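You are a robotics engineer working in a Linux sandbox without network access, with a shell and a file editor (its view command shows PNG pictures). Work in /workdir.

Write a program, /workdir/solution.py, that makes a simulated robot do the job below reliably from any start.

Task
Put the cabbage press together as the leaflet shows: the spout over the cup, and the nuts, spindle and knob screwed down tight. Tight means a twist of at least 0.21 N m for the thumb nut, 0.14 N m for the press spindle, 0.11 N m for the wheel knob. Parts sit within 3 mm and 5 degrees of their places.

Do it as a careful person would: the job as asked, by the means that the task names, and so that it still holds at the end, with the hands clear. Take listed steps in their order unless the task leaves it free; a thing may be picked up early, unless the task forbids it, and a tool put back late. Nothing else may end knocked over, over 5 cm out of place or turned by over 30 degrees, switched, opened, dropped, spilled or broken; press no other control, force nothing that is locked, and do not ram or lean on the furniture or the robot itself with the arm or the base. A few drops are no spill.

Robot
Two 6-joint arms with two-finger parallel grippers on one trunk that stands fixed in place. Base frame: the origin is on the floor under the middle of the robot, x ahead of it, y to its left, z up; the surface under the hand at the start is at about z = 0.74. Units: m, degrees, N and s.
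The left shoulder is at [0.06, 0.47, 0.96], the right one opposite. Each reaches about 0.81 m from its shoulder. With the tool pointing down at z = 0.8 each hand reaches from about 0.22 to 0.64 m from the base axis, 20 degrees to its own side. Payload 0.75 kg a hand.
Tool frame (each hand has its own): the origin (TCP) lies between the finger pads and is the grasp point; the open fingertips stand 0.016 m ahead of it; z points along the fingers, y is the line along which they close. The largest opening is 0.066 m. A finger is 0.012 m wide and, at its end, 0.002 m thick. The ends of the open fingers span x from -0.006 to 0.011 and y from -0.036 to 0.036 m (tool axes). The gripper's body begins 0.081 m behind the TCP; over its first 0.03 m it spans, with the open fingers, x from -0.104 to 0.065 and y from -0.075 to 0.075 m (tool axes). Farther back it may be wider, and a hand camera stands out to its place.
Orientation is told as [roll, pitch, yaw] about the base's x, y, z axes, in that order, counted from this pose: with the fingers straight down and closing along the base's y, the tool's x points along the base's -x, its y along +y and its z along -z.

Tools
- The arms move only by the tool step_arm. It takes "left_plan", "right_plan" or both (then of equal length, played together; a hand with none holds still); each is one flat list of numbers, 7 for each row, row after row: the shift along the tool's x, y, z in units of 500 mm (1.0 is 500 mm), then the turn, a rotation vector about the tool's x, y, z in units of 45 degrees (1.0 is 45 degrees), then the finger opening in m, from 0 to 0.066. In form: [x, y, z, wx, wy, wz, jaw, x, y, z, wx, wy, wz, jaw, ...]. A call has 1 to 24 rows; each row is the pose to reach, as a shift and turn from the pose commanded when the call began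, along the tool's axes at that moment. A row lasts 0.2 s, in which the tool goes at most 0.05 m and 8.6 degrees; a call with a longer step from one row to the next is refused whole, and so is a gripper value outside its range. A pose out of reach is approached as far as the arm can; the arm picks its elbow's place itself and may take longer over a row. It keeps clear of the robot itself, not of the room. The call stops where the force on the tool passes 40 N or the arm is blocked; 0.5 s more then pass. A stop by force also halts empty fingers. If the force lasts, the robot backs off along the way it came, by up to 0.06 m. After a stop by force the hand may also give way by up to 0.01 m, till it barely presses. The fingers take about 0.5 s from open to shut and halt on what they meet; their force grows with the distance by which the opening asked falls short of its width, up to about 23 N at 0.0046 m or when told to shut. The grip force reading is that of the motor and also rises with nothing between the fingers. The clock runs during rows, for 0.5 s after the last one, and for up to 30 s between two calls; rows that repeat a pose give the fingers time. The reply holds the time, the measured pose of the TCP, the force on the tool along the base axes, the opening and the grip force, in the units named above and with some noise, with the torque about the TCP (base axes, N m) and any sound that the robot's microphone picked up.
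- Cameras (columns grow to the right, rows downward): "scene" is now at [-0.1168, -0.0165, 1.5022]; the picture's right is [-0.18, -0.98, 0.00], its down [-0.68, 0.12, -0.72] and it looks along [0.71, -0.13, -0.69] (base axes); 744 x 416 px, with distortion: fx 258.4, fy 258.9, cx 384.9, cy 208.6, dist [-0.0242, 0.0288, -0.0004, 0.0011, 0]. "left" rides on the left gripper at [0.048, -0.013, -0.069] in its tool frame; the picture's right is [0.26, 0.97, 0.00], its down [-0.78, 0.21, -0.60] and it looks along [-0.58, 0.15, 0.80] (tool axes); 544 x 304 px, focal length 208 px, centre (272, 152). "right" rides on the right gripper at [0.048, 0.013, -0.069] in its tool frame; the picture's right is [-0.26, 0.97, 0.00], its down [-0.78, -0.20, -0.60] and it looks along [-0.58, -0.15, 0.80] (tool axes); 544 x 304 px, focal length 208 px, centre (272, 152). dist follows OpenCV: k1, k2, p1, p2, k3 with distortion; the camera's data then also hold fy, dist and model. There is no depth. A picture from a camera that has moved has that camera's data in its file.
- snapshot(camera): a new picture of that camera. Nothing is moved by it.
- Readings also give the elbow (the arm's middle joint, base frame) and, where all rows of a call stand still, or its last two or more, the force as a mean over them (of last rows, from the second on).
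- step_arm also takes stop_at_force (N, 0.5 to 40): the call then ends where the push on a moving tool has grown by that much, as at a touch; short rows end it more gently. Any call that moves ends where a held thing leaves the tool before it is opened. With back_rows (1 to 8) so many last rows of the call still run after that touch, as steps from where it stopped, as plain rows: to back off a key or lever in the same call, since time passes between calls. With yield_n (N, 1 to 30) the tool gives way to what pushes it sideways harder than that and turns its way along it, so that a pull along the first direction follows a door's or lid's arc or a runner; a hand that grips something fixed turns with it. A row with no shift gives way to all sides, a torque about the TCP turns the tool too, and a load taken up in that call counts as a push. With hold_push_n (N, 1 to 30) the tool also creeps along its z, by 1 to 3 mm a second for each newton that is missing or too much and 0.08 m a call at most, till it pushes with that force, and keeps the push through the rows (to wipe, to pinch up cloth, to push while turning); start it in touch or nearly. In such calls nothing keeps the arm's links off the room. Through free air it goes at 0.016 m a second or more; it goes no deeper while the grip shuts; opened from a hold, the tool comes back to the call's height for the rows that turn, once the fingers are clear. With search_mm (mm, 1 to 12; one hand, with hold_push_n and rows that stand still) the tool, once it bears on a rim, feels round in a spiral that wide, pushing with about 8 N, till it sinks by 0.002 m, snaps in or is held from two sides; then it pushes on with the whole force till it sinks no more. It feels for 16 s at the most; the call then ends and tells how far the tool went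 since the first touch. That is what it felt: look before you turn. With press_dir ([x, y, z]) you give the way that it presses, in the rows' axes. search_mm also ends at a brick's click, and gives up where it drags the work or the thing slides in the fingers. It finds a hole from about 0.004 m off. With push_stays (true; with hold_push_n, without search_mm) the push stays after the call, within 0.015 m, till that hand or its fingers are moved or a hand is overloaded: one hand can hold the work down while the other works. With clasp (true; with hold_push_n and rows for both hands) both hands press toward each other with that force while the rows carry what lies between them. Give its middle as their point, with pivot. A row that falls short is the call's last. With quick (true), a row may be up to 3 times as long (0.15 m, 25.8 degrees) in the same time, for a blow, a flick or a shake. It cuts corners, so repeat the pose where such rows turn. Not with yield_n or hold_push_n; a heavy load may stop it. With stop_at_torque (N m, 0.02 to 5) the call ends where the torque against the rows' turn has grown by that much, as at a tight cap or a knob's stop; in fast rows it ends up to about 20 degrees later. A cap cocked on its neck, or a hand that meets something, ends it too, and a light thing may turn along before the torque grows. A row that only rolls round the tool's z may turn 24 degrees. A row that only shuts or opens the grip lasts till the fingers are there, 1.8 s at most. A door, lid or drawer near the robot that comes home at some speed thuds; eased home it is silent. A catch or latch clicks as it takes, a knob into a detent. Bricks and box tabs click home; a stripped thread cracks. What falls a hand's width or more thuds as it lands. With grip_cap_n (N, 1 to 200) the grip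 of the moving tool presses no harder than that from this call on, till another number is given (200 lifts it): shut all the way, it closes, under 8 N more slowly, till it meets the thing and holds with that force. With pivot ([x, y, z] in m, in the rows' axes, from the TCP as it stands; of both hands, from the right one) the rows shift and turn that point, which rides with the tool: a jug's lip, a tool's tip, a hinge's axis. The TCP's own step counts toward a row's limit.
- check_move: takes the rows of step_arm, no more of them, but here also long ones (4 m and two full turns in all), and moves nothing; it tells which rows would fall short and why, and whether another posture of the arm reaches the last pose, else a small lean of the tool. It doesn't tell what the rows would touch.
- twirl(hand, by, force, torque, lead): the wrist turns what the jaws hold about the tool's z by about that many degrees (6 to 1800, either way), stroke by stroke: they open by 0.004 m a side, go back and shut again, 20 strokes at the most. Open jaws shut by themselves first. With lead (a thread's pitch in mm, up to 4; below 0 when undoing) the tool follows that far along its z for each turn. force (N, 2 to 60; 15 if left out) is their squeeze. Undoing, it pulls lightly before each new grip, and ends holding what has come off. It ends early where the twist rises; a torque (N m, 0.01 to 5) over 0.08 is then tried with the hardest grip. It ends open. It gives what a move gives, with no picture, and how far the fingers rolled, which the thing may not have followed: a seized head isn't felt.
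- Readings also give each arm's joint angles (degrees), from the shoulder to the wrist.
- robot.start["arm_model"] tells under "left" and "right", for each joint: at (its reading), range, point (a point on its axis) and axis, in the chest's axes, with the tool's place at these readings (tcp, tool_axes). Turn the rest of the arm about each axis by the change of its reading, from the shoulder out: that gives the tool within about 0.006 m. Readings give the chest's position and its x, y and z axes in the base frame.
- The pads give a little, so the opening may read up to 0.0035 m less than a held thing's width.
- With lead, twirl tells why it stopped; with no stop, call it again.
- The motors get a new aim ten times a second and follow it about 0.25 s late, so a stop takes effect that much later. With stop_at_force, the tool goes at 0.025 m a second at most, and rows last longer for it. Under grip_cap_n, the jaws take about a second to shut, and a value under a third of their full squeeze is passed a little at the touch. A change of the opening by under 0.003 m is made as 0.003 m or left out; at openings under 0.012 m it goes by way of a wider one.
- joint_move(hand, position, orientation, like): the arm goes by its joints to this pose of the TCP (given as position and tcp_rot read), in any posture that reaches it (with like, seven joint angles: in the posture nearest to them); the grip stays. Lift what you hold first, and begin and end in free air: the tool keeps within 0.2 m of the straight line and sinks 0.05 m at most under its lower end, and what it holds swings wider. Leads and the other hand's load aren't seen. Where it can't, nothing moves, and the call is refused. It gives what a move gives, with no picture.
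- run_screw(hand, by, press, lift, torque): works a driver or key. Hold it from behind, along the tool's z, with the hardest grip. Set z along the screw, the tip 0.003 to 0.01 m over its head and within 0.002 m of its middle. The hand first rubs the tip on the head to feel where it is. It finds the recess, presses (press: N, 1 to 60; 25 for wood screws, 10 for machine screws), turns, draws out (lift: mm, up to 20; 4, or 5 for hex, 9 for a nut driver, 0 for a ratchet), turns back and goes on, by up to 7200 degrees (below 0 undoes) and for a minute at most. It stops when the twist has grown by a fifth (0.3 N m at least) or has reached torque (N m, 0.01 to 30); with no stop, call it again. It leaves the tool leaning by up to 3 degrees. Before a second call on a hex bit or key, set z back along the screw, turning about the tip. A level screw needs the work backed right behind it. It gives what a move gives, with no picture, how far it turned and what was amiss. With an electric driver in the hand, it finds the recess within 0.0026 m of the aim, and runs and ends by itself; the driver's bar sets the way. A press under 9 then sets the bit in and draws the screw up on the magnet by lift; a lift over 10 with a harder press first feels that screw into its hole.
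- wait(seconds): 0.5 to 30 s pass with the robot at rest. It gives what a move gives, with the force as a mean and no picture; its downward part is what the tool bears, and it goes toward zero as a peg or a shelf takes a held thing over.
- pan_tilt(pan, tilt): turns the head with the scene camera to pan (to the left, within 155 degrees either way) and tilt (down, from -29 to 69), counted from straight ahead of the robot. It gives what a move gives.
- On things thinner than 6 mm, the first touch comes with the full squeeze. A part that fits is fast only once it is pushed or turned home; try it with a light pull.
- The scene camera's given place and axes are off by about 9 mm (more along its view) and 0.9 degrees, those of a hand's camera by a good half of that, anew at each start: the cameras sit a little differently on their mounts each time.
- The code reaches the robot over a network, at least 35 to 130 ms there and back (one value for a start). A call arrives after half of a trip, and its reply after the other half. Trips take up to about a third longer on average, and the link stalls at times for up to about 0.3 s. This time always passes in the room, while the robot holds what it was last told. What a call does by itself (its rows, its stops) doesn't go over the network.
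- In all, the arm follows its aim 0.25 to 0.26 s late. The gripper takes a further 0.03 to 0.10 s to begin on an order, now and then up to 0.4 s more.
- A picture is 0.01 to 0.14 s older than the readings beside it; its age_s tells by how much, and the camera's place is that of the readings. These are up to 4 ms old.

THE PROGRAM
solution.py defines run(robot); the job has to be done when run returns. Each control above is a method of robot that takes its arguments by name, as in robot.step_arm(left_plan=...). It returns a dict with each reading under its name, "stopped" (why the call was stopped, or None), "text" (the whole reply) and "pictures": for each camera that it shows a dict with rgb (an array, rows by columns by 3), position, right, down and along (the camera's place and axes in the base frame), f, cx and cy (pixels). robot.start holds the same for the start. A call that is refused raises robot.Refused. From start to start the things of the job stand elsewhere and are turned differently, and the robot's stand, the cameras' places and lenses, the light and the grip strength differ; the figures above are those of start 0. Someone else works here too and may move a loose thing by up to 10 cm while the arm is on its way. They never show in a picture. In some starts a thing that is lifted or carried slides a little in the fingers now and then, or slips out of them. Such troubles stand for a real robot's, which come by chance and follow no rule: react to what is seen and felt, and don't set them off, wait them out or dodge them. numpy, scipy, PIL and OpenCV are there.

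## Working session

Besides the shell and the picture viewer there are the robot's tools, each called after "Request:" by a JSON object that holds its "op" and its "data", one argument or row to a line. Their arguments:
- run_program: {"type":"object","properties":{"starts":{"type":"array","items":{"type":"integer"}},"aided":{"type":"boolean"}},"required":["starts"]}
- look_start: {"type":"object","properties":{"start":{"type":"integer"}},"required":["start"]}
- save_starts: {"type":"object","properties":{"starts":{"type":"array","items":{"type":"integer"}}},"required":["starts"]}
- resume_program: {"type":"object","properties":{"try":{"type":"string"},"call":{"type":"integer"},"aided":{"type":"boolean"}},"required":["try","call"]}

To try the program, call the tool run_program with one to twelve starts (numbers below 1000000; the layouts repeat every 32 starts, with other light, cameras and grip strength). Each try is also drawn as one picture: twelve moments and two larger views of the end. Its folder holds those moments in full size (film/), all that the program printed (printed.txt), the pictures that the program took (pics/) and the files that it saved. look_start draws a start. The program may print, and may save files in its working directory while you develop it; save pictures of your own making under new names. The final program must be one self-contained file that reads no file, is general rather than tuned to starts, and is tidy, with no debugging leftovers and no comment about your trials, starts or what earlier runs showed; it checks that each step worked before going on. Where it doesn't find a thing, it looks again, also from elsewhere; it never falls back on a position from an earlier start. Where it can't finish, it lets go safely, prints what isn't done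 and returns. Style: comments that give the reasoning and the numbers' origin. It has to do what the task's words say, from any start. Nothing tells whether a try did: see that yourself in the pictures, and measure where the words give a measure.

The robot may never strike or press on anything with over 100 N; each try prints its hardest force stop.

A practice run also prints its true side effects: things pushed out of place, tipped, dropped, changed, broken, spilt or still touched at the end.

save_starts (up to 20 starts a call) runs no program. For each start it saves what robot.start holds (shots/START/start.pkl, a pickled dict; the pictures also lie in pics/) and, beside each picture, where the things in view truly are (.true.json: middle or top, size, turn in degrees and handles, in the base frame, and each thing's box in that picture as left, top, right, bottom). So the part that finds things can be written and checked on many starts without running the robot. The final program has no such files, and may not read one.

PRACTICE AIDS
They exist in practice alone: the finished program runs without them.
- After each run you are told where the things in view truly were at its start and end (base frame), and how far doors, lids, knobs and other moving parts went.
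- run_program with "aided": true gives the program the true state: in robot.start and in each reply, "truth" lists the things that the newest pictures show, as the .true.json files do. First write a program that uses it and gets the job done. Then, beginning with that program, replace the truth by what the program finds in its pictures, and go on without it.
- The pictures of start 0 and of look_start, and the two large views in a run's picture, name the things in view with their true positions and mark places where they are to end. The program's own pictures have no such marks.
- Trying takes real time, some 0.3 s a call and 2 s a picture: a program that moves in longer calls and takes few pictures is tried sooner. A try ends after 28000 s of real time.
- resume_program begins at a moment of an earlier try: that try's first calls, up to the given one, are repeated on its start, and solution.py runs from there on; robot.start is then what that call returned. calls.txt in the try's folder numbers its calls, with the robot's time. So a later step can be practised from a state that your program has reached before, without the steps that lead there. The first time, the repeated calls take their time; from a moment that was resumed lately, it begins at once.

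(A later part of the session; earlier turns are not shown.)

```bash
cd /workdir; cat src/f_sight.py; cat dev/rec.py dev/show.py dev/mock.py
```

```text
from e_world import *

# ----------------------------------------------------------------------------
# Fitting a known part to a picture.
# ----------------------------------------------------------------------------

GOOD_FIT = 0.36                          # a fit counts from this share of matched edges on


class Fit:
    """A part's shape fitted to one picture, starting from where the filter expects it and a guess."""

    def __init__(self, world, eye, picture, name, guess=Guess()):
        self.world, self.eye, self.picture, self.name, self.guess = world, eye, picture, name, guess
        self.camera, self.expected = world.at(eye), nudged(world.at(name), guess.step)
        self.prior = world.spread(name, eye) + MODEL_ERROR + guess.cov
        self.shape, self.others = world.solids(name, np.eye(4)), world.scenery(eye, name)
        self.step, self.quality, self.count = np.zeros(6), 0.0, 0

    def edges(self, spacing):
        T = nudged(self.expected, self.step)
        edges = Edges(self.picture, self.camera, [(solid, T @ P) for solid, P in self.shape], self.others, spacing)
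        return edges, edges.motion(self.camera, T[:3, 3])

    def run(self):
        prior, self.step = self.prior, np.zeros(6)
        for _ in range(3):
            edges, motion = self.edges(6)
            if len(edges) < 10:
                return self
            across = np.einsum('ei,eij->ej', edges.normal, motion)
            blur = np.sqrt(np.mean(np.einsum('ei,ij,ej->e', across, prior, across)))
            if blur < 1.6:
                break
            self.step += sweep(edges, motion, prior, self.world.random)
            prior = prior * min(0.1, (3 / blur) ** 2)
        return self.refine(self.step)

    def refine(self, step):
        """Draw the edges from that step onto the nearest ones of the picture."""
        self.step = step
        for spreads in ((2.5, 2.0), (1.5, 1.2, 1.0)):
            edges, motion = self.edges(3)
            if len(edges) < 15:
                return self
            across, built = np.einsum('ei,eij->ej', edges.normal, motion), self.step.copy()
            base = edges.at
            for spread in spreads:
                edges.at = base + motion @ (self.step - built)
                off, sure = edges.measure(spread)
                weight = sure / (1 + (off / (0.6 * spread)) ** 2) ** 2
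                self.weight = across.T @ (across * weight[:, None]) / 0.8 ** 2
                self.pull = across.T @ (weight * off) / 0.8 ** 2 + self.weight @ self.step
                self.step = self.prior @ np.linalg.solve(np.eye(6) + self.weight @ self.prior, self.pull)
        self.shown, self.matched = edges, sure * np.exp(-off ** 2 / 2)
        self.quality, self.count = float(self.matched.sum() / edges.clear.sum()), len(edges)
        if self.name == 'beam' and (edges.owners > 0).sum() > 12:          # its long edges match wherever it lies along them
            self.quality = min(self.quality, 0.25 + self.detail())
        self.surprise = float(self.step @ np.linalg.solve(self.prior, self.step))  #dev
        return self

    def result(self):
        return nudged(self.expected, self.step)

    def holds(self):
        return self.quality > GOOD_FIT

    def fails(self):
        """Whether the part should show, and does not."""
        return self.count > 0 and not self.holds()

    def detail(self):
        """The quality for the shape's details alone."""
        mine = self.shown.owners >= DETAIL.get(kind_of(self.name), 0)
        return self.matched[mine].sum() / max(self.shown.clear[mine].sum(), 8)

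    def crosswise(self):
        """The quality in the direction in which it is worst; a long part's flanks match any straight band, but not its ends."""
        facing = (self.shown.normal @ about(2, np.arange(0, 180, 15) * DEG)[:, :2, 0].T) ** 4
        return np.min(self.matched @ facing / np.maximum(self.shown.clear @ facing, 5))

    def worth(self):
        """How well the fit tells the part from what only looks like it."""
        return min(self.quality, 0.2 + self.detail(), 0.25 + self.crosswise()) if self.count else 0

    def evidence(self):
        """The matched edges, less those that would have matched by chance."""
        return self.matched.sum() - 0.35 * self.shown.clear.sum() if self.count else 0

    def colours(self):
        return self.shown.colours(self.shown.at)

    def absorb(self):
        if self.guess.cov.any():
            self.world.loosen(self.name, *self.guess)
        damp = np.linalg.inv(np.eye(6) + self.weight @ MODEL_ERROR)
        self.world.absorb(self.world.relative(self.name, self.eye), damp @ self.weight, damp @ self.pull)
import sys; sys.path[:0]=['/workdir/dev','/workdir/src']
import pickle,copy,time,os,numpy as np
np.set_printoptions(precision=3,suppress=True,linewidth=200)
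_f=None; S=dict(n=0,t=0.,stdout=not os.getcwd().startswith('/workdir/runs'),quiet=False,truth=None)
def note(*a):
    global _f
    if S['quiet']: return
    if S['stdout']: return print(*a)
    if _f is None: _f=open('log.txt','a')
    print(*a,file=_f,flush=True)
log=note
def note_call(arms,control,args):
    r=arms.reading; S['n']+=1; S['t']=r.get('time_s',0); hs=[h for h in('left','right') if h+'_plan' in args or args.get('hand')==h]
    o={k:(np.round(v,3).tolist() if isinstance(v,(list,float)) else v) for k,v in args.items() if not k.endswith('_plan') and k!='hand'}
    s=' '.join(f"{h[0].upper()} n={len(args.get(h+'_plan',[]))//7} p={(arms.world.at(h)[:3,3]*1000).round(1)} F={r[h+'_ft_force']} w={r[h+'_gripper_width']*1000:.1f}/{r[h+'_gripper_force']}" for h in hs)
    if not S['stdout']:
        if control=='step_arm': S['pending']=(S['n'],hs,dict(arms.world.joints),{h:arms.world.held(h) for h in hs},bool(r['stopped']) or len(o)>0,{h:r[h+'_ft_force'] for h in hs})
    extra=[l for l in r['text'].split('\n') if l.strip() and not l.startswith(('time_s','left_','right_','chest','head','left joints','right joints','stops so far'))]
    note(f"      #{S['n']} t={S['t']} {control if control!='step_arm' else ''} {s} {o or ''} {'STOP '+r['stopped'] if r['stopped'] else ''} {' | '.join(extra)}")
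def note_aim(arms):
    if not S['stdout']: pickle.dump((*S['pending'],dict(arms.aim)),open('lag.pkl','ab'))
def note_picture(world,camera,reply):
    S['n']+=1; S['truth']=reply.get('truth'); shot=reply['pictures'][camera]
    if not S['stdout']:
        import cv2
        w=copy.copy(world); w.cov=w.cov.astype(np.float32); os.makedirs('w',exist_ok=True)
        pickle.dump((w,camera,{k:v for k,v in shot.items() if k!='rgb'},S['truth']),open(f"w/{S['n']}.pkl",'wb'))
        cv2.imwrite(f"w/{S['n']}.png",shot['rgb'][...,::-1])
    note(f"      #{S['n']} picture {camera}")
def note_fit(fit,found):
    if found is None or not fit.count: return note(f"        fit {fit.name}: out of sight")
    s=fit.step/([1e-3]*3+[np.pi/180]*3)
    note(f"        fit {fit.name}: {'ok ' if found else 'NO '} q={fit.quality:.2f} n={fit.count} sur={fit.surprise:.0f} step={s.round(1)}")
def checkpoint(job,label):
    note(f"==== {label} after call {S['n']} t={S['t']} cpu={time.process_time():.0f}")
    if not S['stdout']:
        r=job.arms.robot; job.arms.robot=job.robot=None; pickle.dump((job,S['n']),open(f"ck{S['n']}.pkl",'wb')); job.arms.robot=job.robot=r
def resume(robot,run,n):
    job,S['n']=pickle.load(open(f'/workdir/runs/{run}/ck{n}.pkl','rb')); job.arms.robot=job.robot=robot
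    if not hasattr(job.arms,'roughness'): job.arms.bias={h:np.zeros(6) for h in('left','right')}; job.arms.roughness={h:np.ones(6) for h in('left','right')}
    job.__dict__.pop('hands',None)
    note('resumed',run,n,'time',robot.start.get('time_s')); return job
def truth_of(*words):
    for t in S['truth'] or []:
        if any(w in t['name'] for w in words): note('        TRUTH',t['name'],t['centre'],'yaw',t['yaw'],'tilt',t['tilt'],t['foot_top_z'],{k:v for k,v in t.items() if k not in('name','centre','yaw','tilt','foot_top_z','size','box')} or '')
def note_survey(world,front):
    if S['stdout']: return
    pickle.dump(({n:world.at(n) for n in world.parts()},front),open('layout.pkl','wb')); note('SURVEYED t',S['t'],'front',round(front,3),'cpu',round(time.process_time()))
"""show.py RUN N [N...] : draws the model (as the filter had it before the picture, or after fits with -f) over pictures"""
import sys,glob; sys.path[:0]=['/workdir/dev','/workdir/src']
from rec import *
from i_eyes import *
from mont import mont,up
def rundir(r): return sorted(glob.glob(f'/workdir/runs/{r}*'))[0]
def load(run,n):
    d=rundir(run); w,cam,shot,truth=pickle.load(open(f'{d}/w/{n}.pkl','rb')); w.cov=w.cov.astype(float); w.__dict__.setdefault('lost',set())
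    shot['rgb']=cv2.imread(f'{d}/w/{n}.png')[...,::-1].copy(); return w,cam,shot,truth
def overlay(w,cam,shot,s=2,names=None,im=None):
    pic=Picture(shot); im=up(shot['rgb'],s) if im is None else im
    for n in names if names is not None else w.parts()+list(HANDS):
        e=Edges(pic,w.at(cam+' camera'),w.solids(n),w.scenery(cam+' camera',n),4)
        for u in e.at: cv2.circle(im,tuple(((u+0.5)*s-0.5).round().astype(int)),1,(255,0,255) if n not in HANDS else (0,255,255),-1)
    return im
if __name__=='__main__':
    a=[x for x in sys.argv[1:] if not x.startswith('-')]; ims=[]; s=1.5 if len(a)>3 else 2
    for n in a[1:]:
        w,cam,shot,_=load(a[0],n)
        im=up(shot['rgb'],s) if '-r' in sys.argv or cam+' camera' not in w.poses else overlay(w,cam,shot,s)
        cv2.putText(im,f'{n} {cam}',(4,16),0,.55,(255,255,0),2); ims.append(im)
    mont(ims,min(2,len(ims)))
"""mock.py LAYOUT.. : the job on a kinematic stand-in, with fits replaced by the truth. Finds crashes and planning dead ends."""
import sys; sys.path[:0]=['/workdir/dev','/workdir/src']
from rec import *
import n_job,i_eyes,m_search
from n_job import *
import dry,lay,traceback,json
class Refused(Exception): pass
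def layout(s,w):
    f=f'/workdir/dev/layouts/{s%32}.pkl'
    if os.path.exists(f):
        P,front=pickle.load(open(f,'rb'))
        for n,T in P.items(): w.add(n,T,doubt(1,1))
        return front
    dry.fill(w,dry.merged(lay.things(s)),spin=np.random.default_rng(s).uniform(0,6.28)); b=w.at('base')[:3,3]; w.add('leaflet',standing(b[0]+.165,b[1]),doubt(1,1)); return b[0]-.25
class Robot:
    Refused=Refused
    def __init__(s,n):
        s.start=pickle.load(open(f'/workdir/shots/{n%32}/start.pkl','rb')); w=World(s.start); s.front=layout(n,w); s.T={k:w.at(k) for k in w.parts()}
        s.q={h:w.joints[h].copy() for h in HANDS}; s.cmd={h:tool_at(h,s.q[h]+sag(h,s.q[h],0)) for h in HANDS}; s.open=dict.fromkeys(HANDS,.066); s.held=dict.fromkeys(HANDS); s.on=set(); s.t=0; s.M=dict.fromkeys(HANDS,0.); s.wind={}; s.worst=(1,''); s.events=[]
    def reading(s,stopped=None):
        r=dict(time_s=round(s.t,1),stopped=stopped,text=stopped or '')
        for h in HANDS:
            T=tool_at(h,s.q[h]); r[h+'_position']=T[:3,3]; r[h+'_tcp_rot']=Rotation.from_matrix(T[:3,:3]@FINGERS_DOWN).as_euler('xyz',degrees=True)
            r.update({h+'_ft_force':[0,0,0],h+'_moment':[0,0,s.M[h]],h+'_gripper_width':s.open[h],h+'_gripper_force':33 if s.held[h] else 0,h+'_joint angles':[0]*7})
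        return r
    def seat(s,n): return s.T['base']@pose(np.multiply(SEATS[n].place,MM))
    def go(s,h,T):
        c,sp=joints_for(h,T); q=s.q[h]; A=tool_at(h,q)
        if joints_for(h,T)[0][4]<5*DEG: print('wrist straight')
        n=s.held[h][0] if s.held[h] else None
        for _ in range(3):
            g=sag(h,q,WEIGHT.get(kind_of(n or 'x'),0)); f=FRICTION+LOADED_FRICTION*abs(g); q=np.clip(s.q[h],c-g-f,c-g+f)
        d=q[5]-s.q[h][5]; s.q[h]=q; B=tool_at(h,q)
        if n and n!='base':
            if n in s.on and kind_of(n) in THREADS:
                th=THREADS[kind_of(n)]; z=s.T[n][2,3]-d/2/np.pi*th.pitch*MM; lo=s.seat(n)[2,3]-th.length*MM
                s.wind[n]=s.wind.get(n,0)+max(lo-z,0)/MM/th.pitch*360; s.T[n][2,3]=max(z,lo); s.M[h]=.14+min(.45,.026*s.wind[n])
            else:
                s.T[n]=B@s.held[h][1]; near=size((s.T[n]-s.seat(n))[:2,3])<6*MM; lo=s.seat(n)[2,3] if near else resting(n,s.T[n])[2,3]-(0.004 if n=='spindle' else 0)
                if s.T[n][2,3]<lo and B[2,3]<A[2,3]+1e-4:
                    B=shifted(B,(lo-s.T[n][2,3])*EZ); s.q[h]=joints_for(h,B)[0]; s.T[n]=B@s.held[h][1]
    def jaw(s,h,j):
        T=tool_at(h,s.q[h])
        if s.held[h] and j>s.open[h]:
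            n=s.held[h][0]; s.held[h]=None
            if n!='base' and n not in s.on:
                if size((s.T[n]-s.seat(n))[:2,3])<3*MM: s.T[n]=pose(s.seat(n)[:3,3],about(2,yaw_of(s.T[n]))); s.on.add(n)
                else: s.T[n]=pose((*s.T[n][:2,3],0),about(2,yaw_of(s.T[n]) if n!='spindle' else np.arctan2(s.T[n][1,2],s.T[n][0,2])))@resting(n,s.T[n])
        if not s.held[h]:
            if j<s.open[h]:
                ys=np.linspace(-s.open[h]/2,s.open[h]/2,133)
                for z in (.008,.011):
                  for x in (0,.002,-.002):
                    P=carry(T,np.c_[0*ys+x,ys,0*ys+z])
                    for n,U in s.T.items():
                        if s.held[h]: break
                        ins=np.min([so.distance(carry(inverse(U@so.frame),P)) for so in SHAPES[kind_of(n)]],0)<0
                        if n=='base': ins=np.min([so.distance(carry(inverse(U@so.frame),carry(T,np.c_[0*ys+x,ys,0*ys+z-.006]))) for so in SHAPES['base']],0)<0
                        if ins.any() and np.ptp(ys[ins])>j:
                            post=abs(carry(inverse(s.T['base']),T[:3,3])[2]-.07)<.04 and (n=='base' or 'sleeve' in n and n in s.on)
                            s.open[h]=np.ptp(ys[ins])+.0003; s.held[h]=('base',T[:3,3]-post_of(h,s.T['base'])) if post else (n,inverse(T)@U)
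                            if n in s.on and kind_of(n) not in THREADS and not post: s.on.remove(n)
            if not s.held[h]: s.open[h]=j
    def step_arm(s,left_plan=None,right_plan=None,**o):
        plans={h:np.reshape(p,(-1,7)) for h,p in (('left',left_plan),('right',right_plan)) if p is not None}; c0=dict(s.cmd); s.t+=.7
        for h,p in plans.items():
            assert len(p)<=24; Ts=[np.eye(4)]+[pose(r[:3]*.5,turn(r[3:6]*45*DEG)) for r in p]
            for A,B in zip(Ts,Ts[1:]):
                d=step_between(A,B)
                if size(d[:3])>.0501 or size(d[3:])>(24 if size(d[:3])<.001 else 8.61)*DEG: raise Refused(f'row too long {d}')
        for k in range(len(next(iter(plans.values())))):
            s.t+=.2
            for h,p in plans.items():
                r=p[k]; s.cmd[h]=c0[h]@pose(r[:3]*.5,turn(r[3:6]*45*DEG)); s.go(h,s.cmd[h]); s.jaw(h,r[6])
                if not s.held[h] or k%2==0:
                    g=Room(None,h,{n:T for n,T in s.T.items() if not(s.held[h] and (n==s.held[h][0] or s.held[h][0]=='base' and n in s.on))}).gaps(arm_cloud(h,s.q[h],s.open[h]))
                    if g<s.worst[0]: s.worst=(float(g),f't={s.t:.0f}')
            if all(s.held[h] and s.held[h][0]=='base' for h in HANDS):
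                l,r=(tool_at(h,s.q[h])[:3,3]-s.held[h][1] for h in HANDS); B=standing(*(l+r)[:2]/2,np.arctan2(*(l-r)[1::-1])-np.pi/2); D=B@inverse(s.T['base'])
                for n in s.on: s.T[n]=D@s.T[n]
                s.T['base']=B
        return s.reading()
    def joint_move(s,hand,position,orientation,like=None):
        s.cmd[hand]=pose(position,Rotation.from_euler('xyz',orientation,degrees=True).as_matrix()@FINGERS_DOWN); s.go(hand,s.cmd[hand]); s.t+=.9; return s.reading()
    def pan_tilt(s,**k): return s.reading()
def picture(s,camera): s.arms.robot.t+=.2; return None
def fit(s,camera,pic,name):
    w,R=s.world,s.arms.robot
    if name in HANDS or name not in R.T: return None
    if camera!='scene':
        p=carry(inverse(w.at(camera+' camera')),carry(w.at(name),MIDDLE[kind_of(name)]))
        if p[2]<0 or abs(p[0]/p[2])>1.5 or abs(p[1]/p[2])>1.: return None
    if size((R.T[name]-w.at(name))[:3,3])>.02: return False
    w.loosen(name,doubt(1,1)); w.assume(name,None,R.T[name],np.eye(6),[.1*MM]*3+[.1*DEG]*3)
    for h in HANDS: w.offsets[h]*=0; w.slop[h]*=0
    w.poses[name]=inverse(w.at(w.parents[name]))@R.T[name]; return True
def survey(s):
    R=s.arms.robot; s.world.cov*=1e-6
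    for n,T in R.T.items(): s.world.add(n,T.copy(),doubt(1,1))
    for h in HANDS: s.arms.play({h:s.arms.line(h,shifted(s.arms.aim[h],max(1.06-s.arms.aim[h][2,3],0)*EZ))}); s.arms.play({h:s.arms.line(h,PARK[h])})
    return R.front
def refind(s,*a):
    R=s.arms.robot
    for n,T in R.T.items():
        if n in s.world.poses and s.world.parents[n] is None: s.world.add(n,T.copy(),doubt(1,1))
    for h in HANDS: s.arms.travel(h,PARK[h])
    s.world.lost.clear()
Eyes.picture,Eyes.fit,Search.survey,Search.update=picture,fit,survey,refind
def one(n,verbose=False,hook=None):
    R=Robot(n); S['quiet']=not verbose; j=Job(R); acts=[]; act=j.act; t0=time.process_time()
    def rec(a):
        acts.append(f'>>({a.how[0][0,3]:.2f},{a.how[0][1,3]:.2f})' if a.what=='slide' else ('~' if a.what=='relay' else '')+f'{a.name[:2]}{a.name[-1]}:{a.how.hand[0]}{a.how.cost:.1f}')
        if hook: hook(R,j,a)
        return act(a)
    j.act=rec
    try: j.run(); end='done' if len(R.on)==12 else 'INCOMPLETE'
    except Trouble as t: end=f'TROUBLE {t}'
    except Exception: end='CRASH '+traceback.format_exc()[-900:]
    print(n,' '.join(acts),'|',end,f't={R.t:.0f} gap={R.worst[0]*1000:.0f}@{R.worst[1]} cpu={time.process_time()-t0:.0f}',flush=True)
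if __name__=='__main__':
    for n in sys.argv[1:]:
        if n!='-v': one(int(n),'-v' in sys.argv)
```

```bash
cd /workdir; cat src/h_arms.py; cat dev/sum.py
```

```text
from g3_bench import *

# ----------------------------------------------------------------------------
# Moving the arms. Poses are true poses; the joint offsets are taken out on the way to the robot.
# ----------------------------------------------------------------------------

# Measured as command less reading over many moves: the arm's weight bends each joint by this much
# for each metre of its lever, and friction holds it behind by a fixed angle and a share of that bend.
GIVE = np.array([0, 2.2, 2.05, 8, 6, 0]) * DEG
SOFTNESS = np.array([0.62, 0.24, 0.21, 0.9, 0.67, 0.9]) * DEG          # and each N m of torque by this much
FRICTION, LOADED_FRICTION = np.array([0.29, 0.11, 0.14, 0.12, 0.12, 0.5]) * DEG, 0.55
# The heavier parts, in units of the arm's weight, which is about 9 N.
WEIGHT = dict(beam=0.5, pan=0.3, sleeve=0.15, plunger=0.15, basket=0.15, wheel=0.15, spindle=0.1)
PARK = {hand: pose((0.29, side * 0.40, 1.06), FINGERS_DOWN) for hand, side in zip(HANDS, (1, -1))}


class Trouble(Exception):
    """A step did not work out."""


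def sag(hand, q, load):
    """How far the commands must lie off a posture to bear the arm, whose weight acts about 5 cm beyond the wrist, and a load."""
    *_, bent, tool = links(hand, q[..., None, :] + 1e-4 * np.eye(7, 6, -1))
    height = bent[..., 2, 3] + 0.05 * bent[..., 2, 2] + load * tool[..., 2, 3]
    return GIVE * (height[..., 1:] - height[..., :1]) / 1e-4


def lifted(hand, T, height, inward):
    """The joints for the pose raised to a height and drawn toward the shoulder, farther if reach asks for it."""
    way = unit((SHOULDER[hand] - T[:3, 3]) * [1, 1, 0])
    trials = shifted(T, max(height - T[2, 3], 0) * EZ + np.outer(inward + np.arange(0, 0.1, 0.005), way))
    q, spare = joints_for(hand, trials)
    return np.clip(q[np.argmax(spare > 4 * MM)], JOINT_LOW, JOINT_HIGH)


def paced(hand, corners):
    """Postures for the rows along a joint path: rounded at its corners and slow at both ends."""
    fine = np.vstack([np.linspace(a, b, 60, endpoint=False) for a, b in zip(corners, corners[1:])] + [corners[-1:]])
    T = tool_at(hand, fine)
    shift = np.linalg.norm(np.diff(T[:, :3, 3], axis=0), axis=1)
    swing = np.arccos(np.clip((np.einsum('nij,nij->n', T[1:, :3, :3], T[:-1, :3, :3]) - 1) / 2, -1, 1))
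    gone = np.r_[0, np.cumsum(shift)]
    stride = np.minimum(0.044, 0.014 + 0.4 * np.minimum(gone, gone[-1] - gone))[1:]
    clock = np.r_[0, np.cumsum(np.maximum(shift / stride, swing / (7.8 * DEG)) + 1e-9)]
    ticks = np.linspace(0, clock[-1], int(np.ceil(clock[-1])) + 1)
    q = np.stack([np.interp(ticks, clock, joint) for joint in fine.T], -1)
    q[1:-1] = (q[:-2] + 2 * q[1:-1] + q[2:]) / 4
    return q


class Arms:
    def __init__(self, robot, world):
        self.robot, self.world, self.reading = robot, world, robot.start
        self.bias, self.roughness = ({hand: np.full(6, first) for hand in HANDS} for first in (0.0, 1.0))
        self.aim = {hand: self.command(hand, world.joints[hand]) for hand in HANDS}   # as last commanded
        self.jaw, self.adrift = dict.fromkeys(HANDS, WIDE), set(HANDS)

    def call(self, control, **arguments):
        self.reading = getattr(self.robot, control)(**arguments)
        self.world.update(self.reading)
        note_call(self, control, arguments)  #dev
        return self.reading

    def reading_for(self, hand, T):
        """What the joints read when the tool truly lies at T."""
        return joints_for(hand, nudged(T, -self.world.slop[hand]))[0] - self.world.offsets[hand]

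    def sag(self, hand, q):
        return sag(hand, q, WEIGHT.get(kind_of(self.world.held(hand) or 'nothing'), 0)) + self.bias[hand]

    def friction(self, hand, q):
        return self.roughness[hand] * (FRICTION + LOADED_FRICTION * np.abs(self.sag(hand, q) - self.bias[hand]))

    def command(self, hand, q, lead=0):
        """The pose to command so that the joints read q, with their commands ahead of them by lead."""
        return tool_at(hand, q + self.sag(hand, q) + lead)

    def play(self, tracks, **options):
        """Command a list of poses for one hand or both; returns why it was stopped, or None."""
        for first in range(0, len(next(iter(tracks.values()))), 24):
            plans = {}
            for hand, track in tracks.items():
                steps = [inverse(self.aim[hand]) @ T for T in track[first:first + 24]]
                rows = [[*S[:3, 3] / 0.5, *turn_of(S) / (45 * DEG), self.jaw[hand]] for S in steps]
                plans[hand + '_plan'] = np.ravel(rows).tolist()
            reading = self.call('step_arm', **plans, **options)
            stopped = reading['stopped'] or ('out of reach' if 'out of reach' in reading['text'] else None)
            for hand, track in tracks.items():
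                self.aim[hand] = track[first:first + 24][-1]
                if stopped or 'hold_push_n' in options:
                    self.lose_aim(hand)
                if stopped and 'left the tool' in stopped and self.world.held(hand):
                    self.world.drop(self.world.held(hand))
            note_aim(self)  #dev
            if stopped:
                return stopped
        return None

    def lose_aim(self, hand):
        """The robot has changed the commanded pose by itself, so that it is only roughly known."""
        reset = 'the measured one' in self.reading['text']
        self.aim[hand] = read_pose(self.reading, hand) if reset else self.command(hand, self.world.joints[hand])
        self.adrift.add(hand)

    def regain_aim(self, hand):
        """Rows count from the commanded pose, so it has to be known: a joint move on the spot sets it."""
        if hand in self.adrift:
            self.aim[hand] = T = self.command(hand, self.world.joints[hand])
            self.call('joint_move', hand=hand, position=T[:3, 3].tolist(), like=list(self.reading[hand + '_joint angles']),
                      orientation=Rotation.from_matrix(T[:3, :3] @ FINGERS_DOWN).as_euler('xyz', degrees=True).tolist())
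            self.adrift.remove(hand)

    def line(self, hand, goal, stride=0.04, count=1, start=None):
        """Poses on the straight way from the commanded one to a goal."""
        start = self.aim[hand] if start is None else start
        step = step_between(start, goal)
        count = int(np.ceil(max(size(step[:3]) / stride, size(step[3:]) / (7 * DEG), count)))
        return [nudged(start, step * (k + 1) / count) for k in range(count)]

    def grip(self, hand, opening, **options):
        self.jaw[hand] = float(np.clip(opening, 0, WIDE))
        self.play({hand: [self.aim[hand]]}, **options)

    def load(self, hand):
        name = self.world.held(hand)
        return None if name is None else moved(self.world.poses[name], SKIN[kind_of(name)])

    def cloud(self, hand):
        return arm_cloud(hand, self.world.posture(hand), self.world.opening[hand], self.load(hand))

    def route(self, hand, goal, other):
        """Postures on a free way to the goal: direct if there is room, else over the top."""
        room, here = Room(self.world, hand, other=other), self.world.at(hand)
        first, last = self.world.posture(hand), joints_for(hand, goal)[0]
        opening = max(self.world.opening[hand], self.jaw[hand])
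        ways = [[first, last]] + [[first, lifted(hand, here, z, inward), lifted(hand, goal, z, inward), last]
                                  for inward in (0, 0.07, 0.15) for z in (0.84, 0.89, 0.94, 0.99, 1.04, 1.09, 1.14)]
        best = -np.inf, None
        for q in sorted((paced(hand, way) for way in ways), key=len):
            fine = np.stack([q[:-1], (q[:-1] + q[1:]) / 2], 1).reshape(-1, 6)
            fine = np.vstack([fine, q[-1:]])
            gaps, places = room.gaps(arm_cloud(hand, fine, opening, self.load(hand))), tool_at(hand, fine)[:, :3, 3]
            # Under way the arm cuts corners and wants 2 cm; near the ends it has what the ends have.
            away = [np.linalg.norm(places - places[k], axis=1) for k in (0, -1)]
            wanted = np.minimum(np.minimum(gaps[0] + 0.15 * away[0], max(gaps[-1], 0) + 0.15 * away[1]) - 2 * MM, 0.02)
            best = max(best, (float((gaps - wanted).min()), q), key=lambda pair: pair[0])
            if best[0] >= 0:
                break
        return best

    def travel(self, hand, goal):
        """Go to a pose through free air; the other arm is parked first if it is in the way."""
        other = OTHER[hand]
        self.regain_aim(hand)
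        spare, q = self.route(hand, goal, self.cloud(other))
        if goal is not PARK[hand] and not self.world.held(other):
            near = Room(self.world, hand, {}, self.cloud(other), floor=False)
            if near.around(goal, self.jaw[hand], self.load(hand)) < 0.03 or spare < min(self.route(hand, goal, None)[0], 0):
                self.travel(other, PARK[other])
                spare, q = self.route(hand, goal, self.cloud(other))
        note('travel', hand, goal[:3, 3], 'spare', round(spare / MM, 1), 'rows', len(q))  #dev
        if spare < -8 * MM:
            raise Trouble(f'no free way for the {hand} arm')
        q, track = np.vstack([q[:-1] - self.world.offsets[hand], self.reading_for(hand, goal)]), []
        ways = np.tanh(np.diff(q, axis=0) / (0.2 * DEG))
        for T in self.command(hand, q[1:], self.friction(hand, q[1:]) * ways):
            track += self.line(hand, T, 0.049, start=track[-1] if track else None)
        stopped = self.play({hand: track})
        if stopped:
            raise Trouble(f'the {hand} arm was stopped: {stopped}')
        self.learn(hand, ways[-1])

    def lead(self, hand):
        """How far the joints' commands now lie ahead of them, beyond what is reckoned with."""
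        q = self.world.joints[hand]
        return joints_for(hand, self.aim[hand])[0] - self.sag(hand, q) - q

    def learn(self, hand, way):
        """After a move through free air, the lead that was not foreseen corrects the sag and the friction."""
        lead, friction = self.lead(hand), self.friction(hand, self.world.joints[hand])
        way = np.where(np.abs(way) > 0.9, np.sign(way), np.sign(lead) * (np.abs(lead) > friction))
        excess = np.abs(way) * lead - way * friction
        self.bias[hand] = np.clip(self.bias[hand] + 0.55 * excess, -2 * DEG, 2 * DEG)
        self.roughness[hand] = np.clip(self.roughness[hand] * (1 + 0.2 * np.clip(way * excess / friction, -1, 1)), 0.6, 1.8)

    def urge(self, hand, change):
        """The lead for that change. Joints that are to stay get little, so that their friction holds them."""
        friction = self.friction(hand, self.world.joints[hand])
        return np.where(np.abs(change) > 0.05 * DEG, np.sign(change) * friction, np.clip(self.lead(hand), -0.4 * friction, 0.4 * friction))

    def straight(self, hand, goal, stride):
        """The commands for a straight way to a near pose."""
        q, end = self.world.joints[hand], self.reading_for(hand, goal)
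        lead = self.urge(hand, end - q)
        track = self.line(hand, self.command(hand, end, lead), stride, start=self.command(hand, q, lead))
        return self.line(hand, track[0], 0.049) + track[1:]

    def glide(self, hand, goal, stride=0.012, free=False, **options):
        """Go straight to a near pose; free tells that nothing is touched there."""
        before = self.world.joints[hand]
        stopped = self.play({hand: self.straight(hand, goal, stride)}, **options)
        if free and stopped:
            raise Trouble(f'the {hand} hand was stopped: {stopped}')
        if free:
            self.learn(hand, np.tanh((self.world.joints[hand] - before) / (0.25 * DEG)))
        return stopped

    def relax(self, *hands):
        """Command the arms to where they are, so that they push on nothing."""
        goals = {hand: self.command(hand, self.world.joints[hand]) for hand in hands}
        count = max(len(self.line(hand, goals[hand])) for hand in hands)
        self.play({hand: self.line(hand, goals[hand], count=count) for hand in hands})

    def haul(self, goals, force):
        """Lead both hands to their goals, commanded so far ahead that each pulls with that force."""
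        commands = {}
        for hand, T in goals.items():
            q = self.reading_for(hand, T)
            J = jacobian(hand, q)
            turning = np.tanh(np.linalg.solve(J, np.r_[unit(force[:2]), 0, 0, 0, 0]) / 0.3)
            commands[hand] = self.command(hand, q, self.friction(hand, q) * turning + SOFTNESS * (force @ J[:3]))
        count = max(len(self.line(hand, commands[hand], 0.008)) for hand in HANDS)
        return self.play({hand: self.line(hand, commands[hand], count=count) for hand in HANDS})

    def inch(self, hand, point, shifts, joints=(1, 1, 0, 0, 1, 0)):
        """Changes of only some joints that shift a point of the tool about that far. The elbow sticks most."""
        tool = self.world.at(hand)
        J = (passed_on(tool, pose(carry(tool, point))) @ jacobian(hand, self.world.posture(hand)))[:3] * joints
        return shifts @ np.linalg.solve(J @ J.T + 0.02 ** 2 * np.eye(3), J)

    def shift_joints(self, hand, change, stride=0.012, **options):
        return self.glide(hand, nudged(tool_at(hand, self.world.posture(hand) + change), self.world.slop[hand]), stride, **options)

    def dip(self, hand, point, depth, **options):
        """Lower the tool by the shoulder alone. Near the shoulder's height that is straight down, and no other joint comes unstuck."""
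        level = abs(carry(self.world.at(hand), point)[2] - SHOULDER[hand][2]) < 0.1
        return self.shift_joints(hand, self.inch(hand, point, -depth * EZ, (0, 1, 0, 0, not level, 0)), 0.004, **options)

    def wiggle(self, hand, point, middle, radius, press, guided):
        """Lead a point of the tool about a middle and back to it, while it bears on something by that overtravel.

        To find a guide it goes once round. In a guide it jams at the sides, so there it crosses the middle
        again and again while the wrist rocks.
        """
        angles = np.linspace(0, np.pi, 22) if guided else np.linspace(0, 2.5 * np.pi, 11)
        radii, rock = (radius * np.sin(3 * angles), 1.5 * DEG * np.sin(4 * angles)) if guided else (radius, 0 * angles)
        angles = angles + self.world.random.uniform(0, 2 * np.pi)
        figure = np.pad(np.c_[radii * np.cos(angles), radii * np.sin(angles), 0 * angles], ((0, 2), (0, 0)))
        shifts = (middle - carry(self.world.at(hand), point)) * [1, 1, 0] + figure - press * EZ
        q = self.world.joints[hand] + self.inch(hand, point, shifts) + np.outer(np.r_[rock, 0, 0], np.eye(6)[5])
        ways = np.tanh((np.diff(q, axis=0, prepend=self.world.joints[hand][None]) + [0, 0.06 * DEG, 0, 0, 0, 0]) / (0.03 * DEG))
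        return self.play({hand: list(self.command(hand, q, self.friction(hand, q) * ways))})

    def settle(self, hand, goal, point=np.zeros(3), across=1.3 * MM, upward=2.5 * MM, tries=4):
        """Work against the joints' friction till a point of the tool lies where the goal pose has it."""
        for attempt in range(tries + 1):
            tool = self.world.at(hand)
            miss, turned = carry(goal, point) - carry(tool, point), size(step_between(tool, goal)[3:])
            note('   settle', hand, (miss / MM).round(1), round(turned / DEG, 1), (self.bias[hand] / DEG).round(1)[:5], self.roughness[hand].round(1)[:5])  #dev
            if attempt == tries or size(miss[:2]) < across and abs(miss[2]) < upward and turned < 1.5 * DEG:
                return miss
            if abs(miss[2]) > 6 * MM or size(miss[:2]) > 3 * MM or turned > 1.5 * DEG:
                self.glide(hand, goal, free=True)
            else:
                self.shift_joints(hand, self.inch(hand, point, miss), free=True)
"""sum.py RUN [STARTS]: one paragraph per start"""
import sys,glob,re; sys.path[:0]=['/workdir/dev','/workdir/src']
from rec import *
from g3_bench import *
from t2 import NAMES,merged
import lay
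def errs(d,s):
    if not os.path.exists(d+'/layout.pkl'): return 'NO SURVEY'
    P,front=pickle.load(open(d+'/layout.pkl','rb')); tr=merged(lay.things(s%32)); o=''; off=np.zeros(2)
    for n,T in P.items():
        c=[np.array(t['centre']) for t in tr if NAMES.get(t['name'])==kind_of(n)]
        if not c or n=='leaflet': continue
        m=carry(T,MIDDLE[kind_of(n)]*([0,0,1] if n=='pan' else 1)); e=min(size((m-x)[:2]) for x in c)
        if e>(.016 if n=='pan' else .010 if n=='spindle' else .008) or n[:3] in('sle','nut','cup','kno') and lean_of(T)>.2: o+=f' {n}:{e*1000:.0f}mm@({m[0]:.3f},{m[1]:.3f}) lean {lean_of(T)/DEG:.0f}'
    return f"front {front-P['base'][0,3]:.2f}"+o
for d in sorted(glob.glob(f'/workdir/runs/{sys.argv[1]}_start*'),key=lambda d:int(d.split('start')[1])):
    s=int(d.split('start')[1])
    if sys.argv[2:] and str(s) not in sys.argv[2:]: continue
    o=''
    for k,l in enumerate(open(d+'/log.txt'),1):
        if l.startswith('SURVEYED'): o+=f'S{float(l.split()[2]):.0f} '
        elif l.startswith('ACTION'):
            m=re.match(r"ACTION (put|relay) ([a-z ]+) \('(.)\w+', np.float64\(([-\d.]+)",l)
            if m: o+=('~' if m[1]=='relay' else '')+f'{m[2][:3]}{m[2].split()[1][0].upper() if " " in m[2] else ""}:{m[3]}{m[4]} '
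            else: o+='>>'+','.join('%.2f'%float(x) for x in re.findall(r'-?\d+\.\d*',l)[:2])+' '
        elif l.startswith('TROUBLE'): o+=f'[{k}: {l[8:58].strip()}] '
        m=re.search(r' t=([\d.]+)',l)
        if m: t=m[1]
    print(f'{s}/{s%32}',errs(d,s),'|',o,'t',t)
```

```bash
cd /workdir/dev; export OMP_NUM_THREADS=1 OPENBLAS_NUM_THREADS=1; python3 sum.py 057 2>&1 | cut -c1-700
```

```text
172/12 front -0.26 basket:10mm@(0.619,0.324) lean 0 knob:12mm@(0.428,0.550) lean 0 | S151 cup:l0.2 pan:l0.2 [432: the left arm was stopped: stopped in row 6 (left h] pan:l0.2 bas:l0.0 plu:l0.5 ~nutL:l1.0 >>0.40,0.04 sleR:r0.8 sleL:r2.9 bea:r0.6 nutL:l0.1 nutR:r0.1 ~spi:r7.7 spi:r2.2 whe:r0.9 kno:l0.1 >>0.53,0.11 [3176: sliding the press: stopped in row 6 (right hand):] >>0.53,0.11  t 1493.5
173/13 front -0.26 base:8mm@(0.462,0.105) lean 0 board:8mm@(0.590,-0.115) lean 0 spindle:11mm@(0.507,-0.268) lean 89 nut right:9mm@(0.470,-0.170) lean 0 wheel:9mm@(0.321,-0.188) lean 0 beam:9mm@(0.415,-0.155) lean 0 | S151 cup:l0.2 pan:l0.3 bas:l-0.1 plu:l0.0 >>0.35,0.07 sleR:r0.6 sleL:r2.9 bea:r0.5 nutL:l0.1 nutR:r0.1 spi:r2.1 whe:r0.9 kno:l-0.0 >>0.48,0.10  t 1203.6
174/14 front -0.26 spindle:865mm@(0.509,0.591) lean 69 | [1258: not found: the spindle] S877 cup:l0.2 pan:l0.2 [1906: the pan is not where it was] pan:l0.1 bas:l-0.0 plu:l0.5 ~nutL:l1.0 >>0.36,0.02 sleR:r0.2 sleL:r1.6 bea:r0.6 nutL:l0.1 nutR:r0.1 spi:l1.3 [3411: the spindle is not where it was] ~spi:r4.2 spi:r2.6 whe:r0.1 [4024: lifting the wheel: stopped in row 4 (right hand):] whe:r0.1 [4119: the right arm was stopped: stopped in row 6 (right] whe:r0.1 kno:l0.1 >>0.49,0.06  t 2260.9
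175/15 front -0.26 | S378 cup:l0.2 pan:l0.2 bas:l-0.0 plu:l0.8 >>0.36,0.04 sleR:r0.1 [1599: the right arm was stopped: stopped in row 1 (right] sleR:r0.1 sleL:r1.7 bea:r0.3 nutL:l-0.0 nutR:r0.1 ~spi:r4.1 spi:r2.9 whe:r0.3 kno:l0.0 >>0.49,0.06  t 1520.9
176/16 front -0.26 base:10mm@(0.459,0.008) lean 0 board:10mm@(0.583,-0.255) lean 0 sleeve left:10mm@(0.578,-0.196) lean 0 sleeve right:11mm@(0.583,-0.251) lean 0 spindle:11mm@(0.327,-0.068) lean 81 beam:10mm@(0.438,-0.248) lean 0 plunger:10mm@(0.343,-0.194) lean 0 wheel:10mm@(0.311,-0.310) lean 0 cup:329mm@(0.657,0.099) lean 0 nut left:9mm@(0.263,-0.065) lean 0 nut right:10mm@(0.501,-0.167) lean 0 | S213 ~spi:r2.9 >>0.40,-0.02 ~nutL:l1.2 >>0.37,-0.02 >>0.34,-0.02 >>0.42,0.01 [711: no way was found to put the cup in] [754: no way was found to put the cup in] [794: no way was found to put the cup in] [834: no way was found to put the cup in] [874: no way was found to put the cup in] >>0.48,0.0
177/17 front -0.26 | S186 cup:l0.9 ~nutL:l1.2 ~nutR:r1.7 ~plu:r1.7 >>0.46,-0.01 pan:l0.4 bas:l0.2 [705: the basket is not where it was] bas:l0.3 plu:r0.4 sleR:r0.9 sleL:r2.0 bea:r0.5 nutL:l0.1 [1685: turning the nut left: stopped in row 1 (left hand)] [1761: turning the nut left: stopped in row 1 (left hand)] >>0.46,-0.09 nutR:r0.1 [1927: lifting the nut right: stopped in row 4 (right han] nutR:r0.9 [2237: the nut right does not sit right] nutR:r0.7 [2287: the grip on the nut right is 32 mm wide] [2899: not found: the nut right] [3622: not found: the nut right] [4332: not found: the nut right] [5037: not found: the nut right]  t 1800.0
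178/18 front -0.26 spindle:855mm@(0.525,0.698) lean 82 | S554 cup:l0.2 pan:l0.3 bas:l-0.0 plu:l0.1 [1703: the plunger is not where it was] [2524: not found: the spindle] plu:l0.1 ~nutR:l0.9 >>0.41,0.13 ~nutL:l1.2 ~bea:r1.2 >>0.41,0.01 [3747: sliding the press: a hand has lost its rod] sleR:r1.0 sleL:l2.5 bea:r1.1 nutL:l0.0 nutR:l0.4 ~spi:l8.7 [4773: the grip on the spindle is 0 mm wide] spi:l1.8 [5358: the spindle is not where it was] spi:l2.3 [6249: the spindle is not where it was] ~spi:r7.9 spi:r2.1 whe:r1.7 kno:l0.0 >>0.54,0.15 [7158: sliding the press: stopped in row 3 (left hand): t] [7189: no way was found to slide the press back] [7213: no way was found to slide the press back] [7237:
179/19 front -0.26 | S203 ~plu:r1.0 cup:l0.2 pan:l0.2 bas:l0.1 plu:l0.4 ~bea:r0.9 >>0.40,0.04 sleR:r1.0 [843: the right arm was stopped: stopped in row 5 (right] sleR:r2.4 [1249: the right hand was stopped: stopped in row 2 (righ] >>0.43,0.03 >>0.46,0.03 >>0.49,0.03 [1430: no way was found to put the sleeve right in] [1469: no way was found to put the sleeve right in] [1503: no way was found to put the sleeve right in] [1537: no way was found to put the sleeve right in] [1571: no way was found to put the sleeve right in] [1605: no way was found to slide the press back] [1639: no way was found to slide the press back]  t 828.8
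180/20 front -0.26 | S280 cup:l0.2 pan:l0.2 bas:l0.9 plu:l0.4 ~spi:r2.1 ~nutR:r1.2 [1142: the nut right lies badly in the hand] ~nutR:r1.1 >>0.36,0.05 sleR:r0.5 [1438: lowering the sleeve right: stopped in row 3 (right] ~sleR:l7.0 sleR:l0.5 [1774: the sleeve right is not where it was] sleR:r0.0 [2200: the grip on the sleeve right is 0 mm wide] sleR:r7.3 [2683: the grip on the sleeve right is 0 mm wide] ~sleR:l8.1 [2981: the sleeve right is not where it was] >>0.49,0.11  t 1274.0
181/21 front -0.26 | S146 cup:l0.2 pan:l0.2 bas:l-0.0 plu:l0.4 ~nutL:l1.0 >>0.36,0.03 sleR:r0.0 sleL:r1.6 bea:r0.2 nutL:l0.2 nutR:r0.6 spi:r3.3 [1747: lifting the spindle: stopped in row 4 (right hand)] spi:r2.7 [2225: the spindle does not go in] spi:r0.3 [2297: the grip on the spindle is 0 mm wide] spi:r3.5 [2952: the spindle does not sit right] spi:l2.0 whe:r0.3 kno:l0.1 >>0.49,0.06  t 1617.0
182/22 front -0.26 | S182 cup:l0.2 pan:l0.2 bas:l-0.1 plu:l0.5 ~nutL:l0.9 ~nutR:r0.8 >>0.36,0.04 sleR:r0.6 sleL:r1.7 bea:r0.3 nutL:l0.1 nutR:r0.1 ~spi:l8.1 [1848: the spindle lies badly in the hand] ~spi:l7.5 [1921: lifting the spindle: stopped in row 4 (left hand):] ~spi:l7.3 spi:l3.0 whe:r0.3 kno:l-0.0 >>0.49,0.10  t 1369.3
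183/23 front -0.26 | S185 cup:l0.2 pan:l0.2 bas:l-0.1 plu:l0.4 ~nutL:l1.0 ~bea:r1.0 >>0.40,0.04 sleR:r0.9 sleL:r2.9 bea:r0.6 [1170: the beam is not where it was] bea:r0.6 nutL:l0.1 [1720: the nut left did not get tight] [1807: turning the nut left: stopped in row 1 (left hand)] [1921: turning the nut left: stopped in row 1 (left hand)] [2034: turning the nut left: stopped in row 1 (left hand)] [2149: turning the nut left: stopped in row 1 (left hand)] >>0.53,0.11  t 990.7
```

```bash
cd /workdir/runs/057_start183; sed -n 1560,1725p log.txt | grep -E "ROLL|LEFT|TRUTH|TROUBLE|  #.*n=[0-9]" | cut -c1-170 | tail -75
```

```text
   ROLL 20 at 110 M 0.19 0.08 
      #447 t=731.9  L n=1 p=[400.3 129.7 911.9] F=[-1.4, 2.5, 7.6] w=27.3/21.8   
   ROLL 8 at 118 M 0.12 0.01 
      #448 t=732.7  L n=1 p=[400.3 129.9 911.8] F=[-2.0, 3.1, 7.2] w=27.2/22.1   
   ROLL 20 at 138 M 0.13 0.02 
      #449 t=733.5  L n=1 p=[400.4 130.1 911.8] F=[-0.9, 3.5, 7.9] w=27.2/21.6   
   ROLL 20 at 158 M 0.14 0.02 
      #450 t=734.4  L n=1 p=[401.5 127.1 910.9] F=[0.4, 0.7, 1.0] w=46.1/0.0   
      #451 t=738.0  L n=15 p=[402.2 129.9 913.1] F=[4.6, -5.1, -1.2] w=46.1/0.0   
   LEFT nut left 0.2
        TRUTH thumb nut [0.403, 0.126, 0.898] yaw 122.0 tilt 0 [0.891, 0.906] 
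        TRUTH thumb nut [0.317, -0.204, 0.747] yaw -30.0 tilt 0 [0.74, 0.755] 
      #453 t=739.2  L n=1 p=[401.2 129.  912.7] F=[1.6, -3.5, 0.4] w=27.9/21.7   
      #454 t=740.2  L n=2 p=[401.1 128.8 912.7] F=[1.5, -2.8, -0.2] w=27.9/22.1   
   ROLL 20 at -139 M 0.24 0.12 
      #455 t=741.0  L n=1 p=[401.  128.7 912.7] F=[5.2, -7.8, 1.5] w=27.9/21.4   
   ROLL 8 at -131 M 0.3 0.18 
      #456 t=741.7  L n=1 p=[400.2 127.5 912.7] F=[0.8, -4.4, 0.8] w=28.3/22.0   
   ROLL 8 at -123 M 0.27 0.15 
      #457 t=742.5  L n=1 p=[398.8 125.8 912.9] F=[1.0, -4.5, 0.0] w=27.0/21.8   
   ROLL 8 at -115 M 0.2 0.08 
      #458 t=743.3  L n=1 p=[397.5 124.3 912.9] F=[-0.1, -5.8, -0.1] w=26.9/21.8   
   ROLL 8 at -107 M 0.33 0.21 
      #459 t=744.0  L n=1 p=[395.  123.1 912.9] F=[2.5, -8.7, 1.8] w=24.3/21.5   
   ROLL 8 at -98 M 0.03 -0.09 
      #460 t=745.0  L n=1 p=[403.  129.9 912.9] F=[4.1, -5.8, -0.7] w=46.1/0.1   
      #461 t=746.5  L n=4 p=[399.5 124.3 913.7] F=[-3.2, 4.6, -1.1] w=46.1/0.1   
   LEFT nut left 0.0
        TRUTH thumb nut [0.404, 0.126, 0.898] yaw 93.0 tilt 0 [0.891, 0.906] 
        TRUTH thumb nut [0.317, -0.204, 0.747] yaw -30.0 tilt 0 [0.74, 0.755] 
      #463 t=747.6  L n=1 p=[403.3 127.6 913.4] F=[9.2, -10.0, -0.6] w=46.1/0.2   
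      #464 t=748.3  L n=1 p=[401.6 129.9 912.9] F=[-3.2, 1.9, 2.1] w=46.1/0.1   
      #465 t=749.3  L n=1 p=[401.  129.7 912.6] F=[-3.4, 2.8, 2.5] w=28.3/22.0   
      #466 t=750.4  L n=2 p=[400.7 129.  912.2] F=[-4.9, 2.8, 2.7] w=27.3/22.2   
   ROLL 20 at -138 M 0.32 0.2 
      #467 t=751.2  L n=1 p=[400.7 128.5 912.1] F=[-0.5, -1.0, 5.1] w=27.4/21.5   
   ROLL 8 at -131 M 0.36 0.24 
      #468 t=752.0  L n=1 p=[400.2 127.  912.1] F=[-3.1, 0.3, 2.3] w=27.9/22.4   
   ROLL 8 at -123 M 0.38 0.26 
      #469 t=752.7  L n=1 p=[399.2 125.9 912.2] F=[1.2, -2.3, 4.4] w=27.0/21.6   
   ROLL 7 at -116 M 0.17 0.05 
      #470 t=753.7  L n=1 p=[399.3 126.5 911.7] F=[1.3, -0.6, 2.2] w=46.1/0.1   
      #471 t=754.9  L n=3 p=[400.  130.6 912.1] F=[1.2, -2.5, -2.4] w=46.1/0.0   
   LEFT nut left -0.1
        TRUTH thumb nut [0.404, 0.126, 0.898] yaw 90.0 tilt 0 [0.891, 0.906] 
        TRUTH thumb nut [0.317, -0.204, 0.747] yaw -30.0 tilt 0 [0.74, 0.755] 
      #473 t=755.9  L n=1 p=[401.4 128.6 912.2] F=[6.4, -6.5, 0.5] w=46.1/0.2   
      #474 t=756.9  L n=1 p=[401.6 128.5 912.1] F=[3.1, -3.5, 0.8] w=28.1/22.1   
      #475 t=757.9  L n=2 p=[400.9 123.8 912.7] F=[1.8, -4.7, -0.6] w=26.9/21.9   
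   ROLL 20 at -138 M 0.34 0.22 
      #476 t=758.7  L n=1 p=[399.2 121.6 912.4] F=[3.6, -7.3, -0.7] w=24.4/22.7   
   ROLL 8 at -129 M 0.0 -0.12 
      #477 t=759.6  L n=1 p=[401.3 126.1 912.4] F=[4.7, -4.4, 1.0] w=46.3/0.1   
      #478 t=760.8  L n=3 p=[402.  130.9 912.2] F=[-7.5, 5.8, -0.7] w=46.3/0.0   
   LEFT nut left -0.1
        TRUTH thumb nut [0.404, 0.126, 0.898] yaw 90.0 tilt 0 [0.891, 0.906] 
        TRUTH thumb nut [0.317, -0.204, 0.747] yaw -30.0 tilt 0 [0.74, 0.755] 
      #480 t=762.1  L n=1 p=[400.7 130.4 911.9] F=[-6.4, 5.6, 0.4] w=28.3/22.2   
      #481 t=763.0  L n=2 p=[400.4 127.6 912. ] F=[-8.6, 5.7, 0.3] w=27.3/21.7   
   ROLL 20 at -139 M 0.21 0.09 
      #482 t=763.8  L n=1 p=[400.5 127.7 912. ] F=[-4.8, 0.8, 1.5] w=27.3/22.2   
   ROLL 8 at -131 M 0.37 0.25 
      #483 t=764.6  L n=1 p=[400.2 126.5 911.9] F=[-7.2, 3.2, 0.1] w=27.7/22.1   
   ROLL 7 at -124 M 0.35 0.23 
      #484 t=765.4  L n=1 p=[398.6 124.8 911.9] F=[-5.0, 0.6, 1.7] w=26.5/22.1   
   ROLL 8 at -115 M 0.16 0.04 
      #485 t=766.4  L n=1 p=[403.5 129.6 911.9] F=[-5.0, 4.2, -0.1] w=46.4/0.0   
      #486 t=767.5  L n=3 p=[397.7 130.5 912.6] F=[6.8, -5.1, -0.5] w=46.4/0.0   
      #487 t=768.9  L n=4 p=[397.3 130.8 954.5] F=[-0.1, 0.2, -5.0] w=46.4/0.0   
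TROUBLE the nut left did not get tight
        TRUTH juice cup [0.325, 0.043, 0.767] yaw 2.0 tilt 0 [0.754, 0.78] 
        TRUTH juice pan [0.393, 0.041, 0.795] yaw -91.0 tilt 0 [0.78, 0.81] 
        TRUTH slatted press basket [0.403, 0.041, 0.821] yaw -26.0 tilt 0 [0.79, 0.852] 
        TRUTH press plunger [0.405, 0.042, 0.827] yaw -78.0 tilt 0 [0.795, 0.86] 
        TRUTH column sleeve [0.404, 0.125, 0.814] yaw -70.0 tilt 0 [0.754, 0.875] 
```

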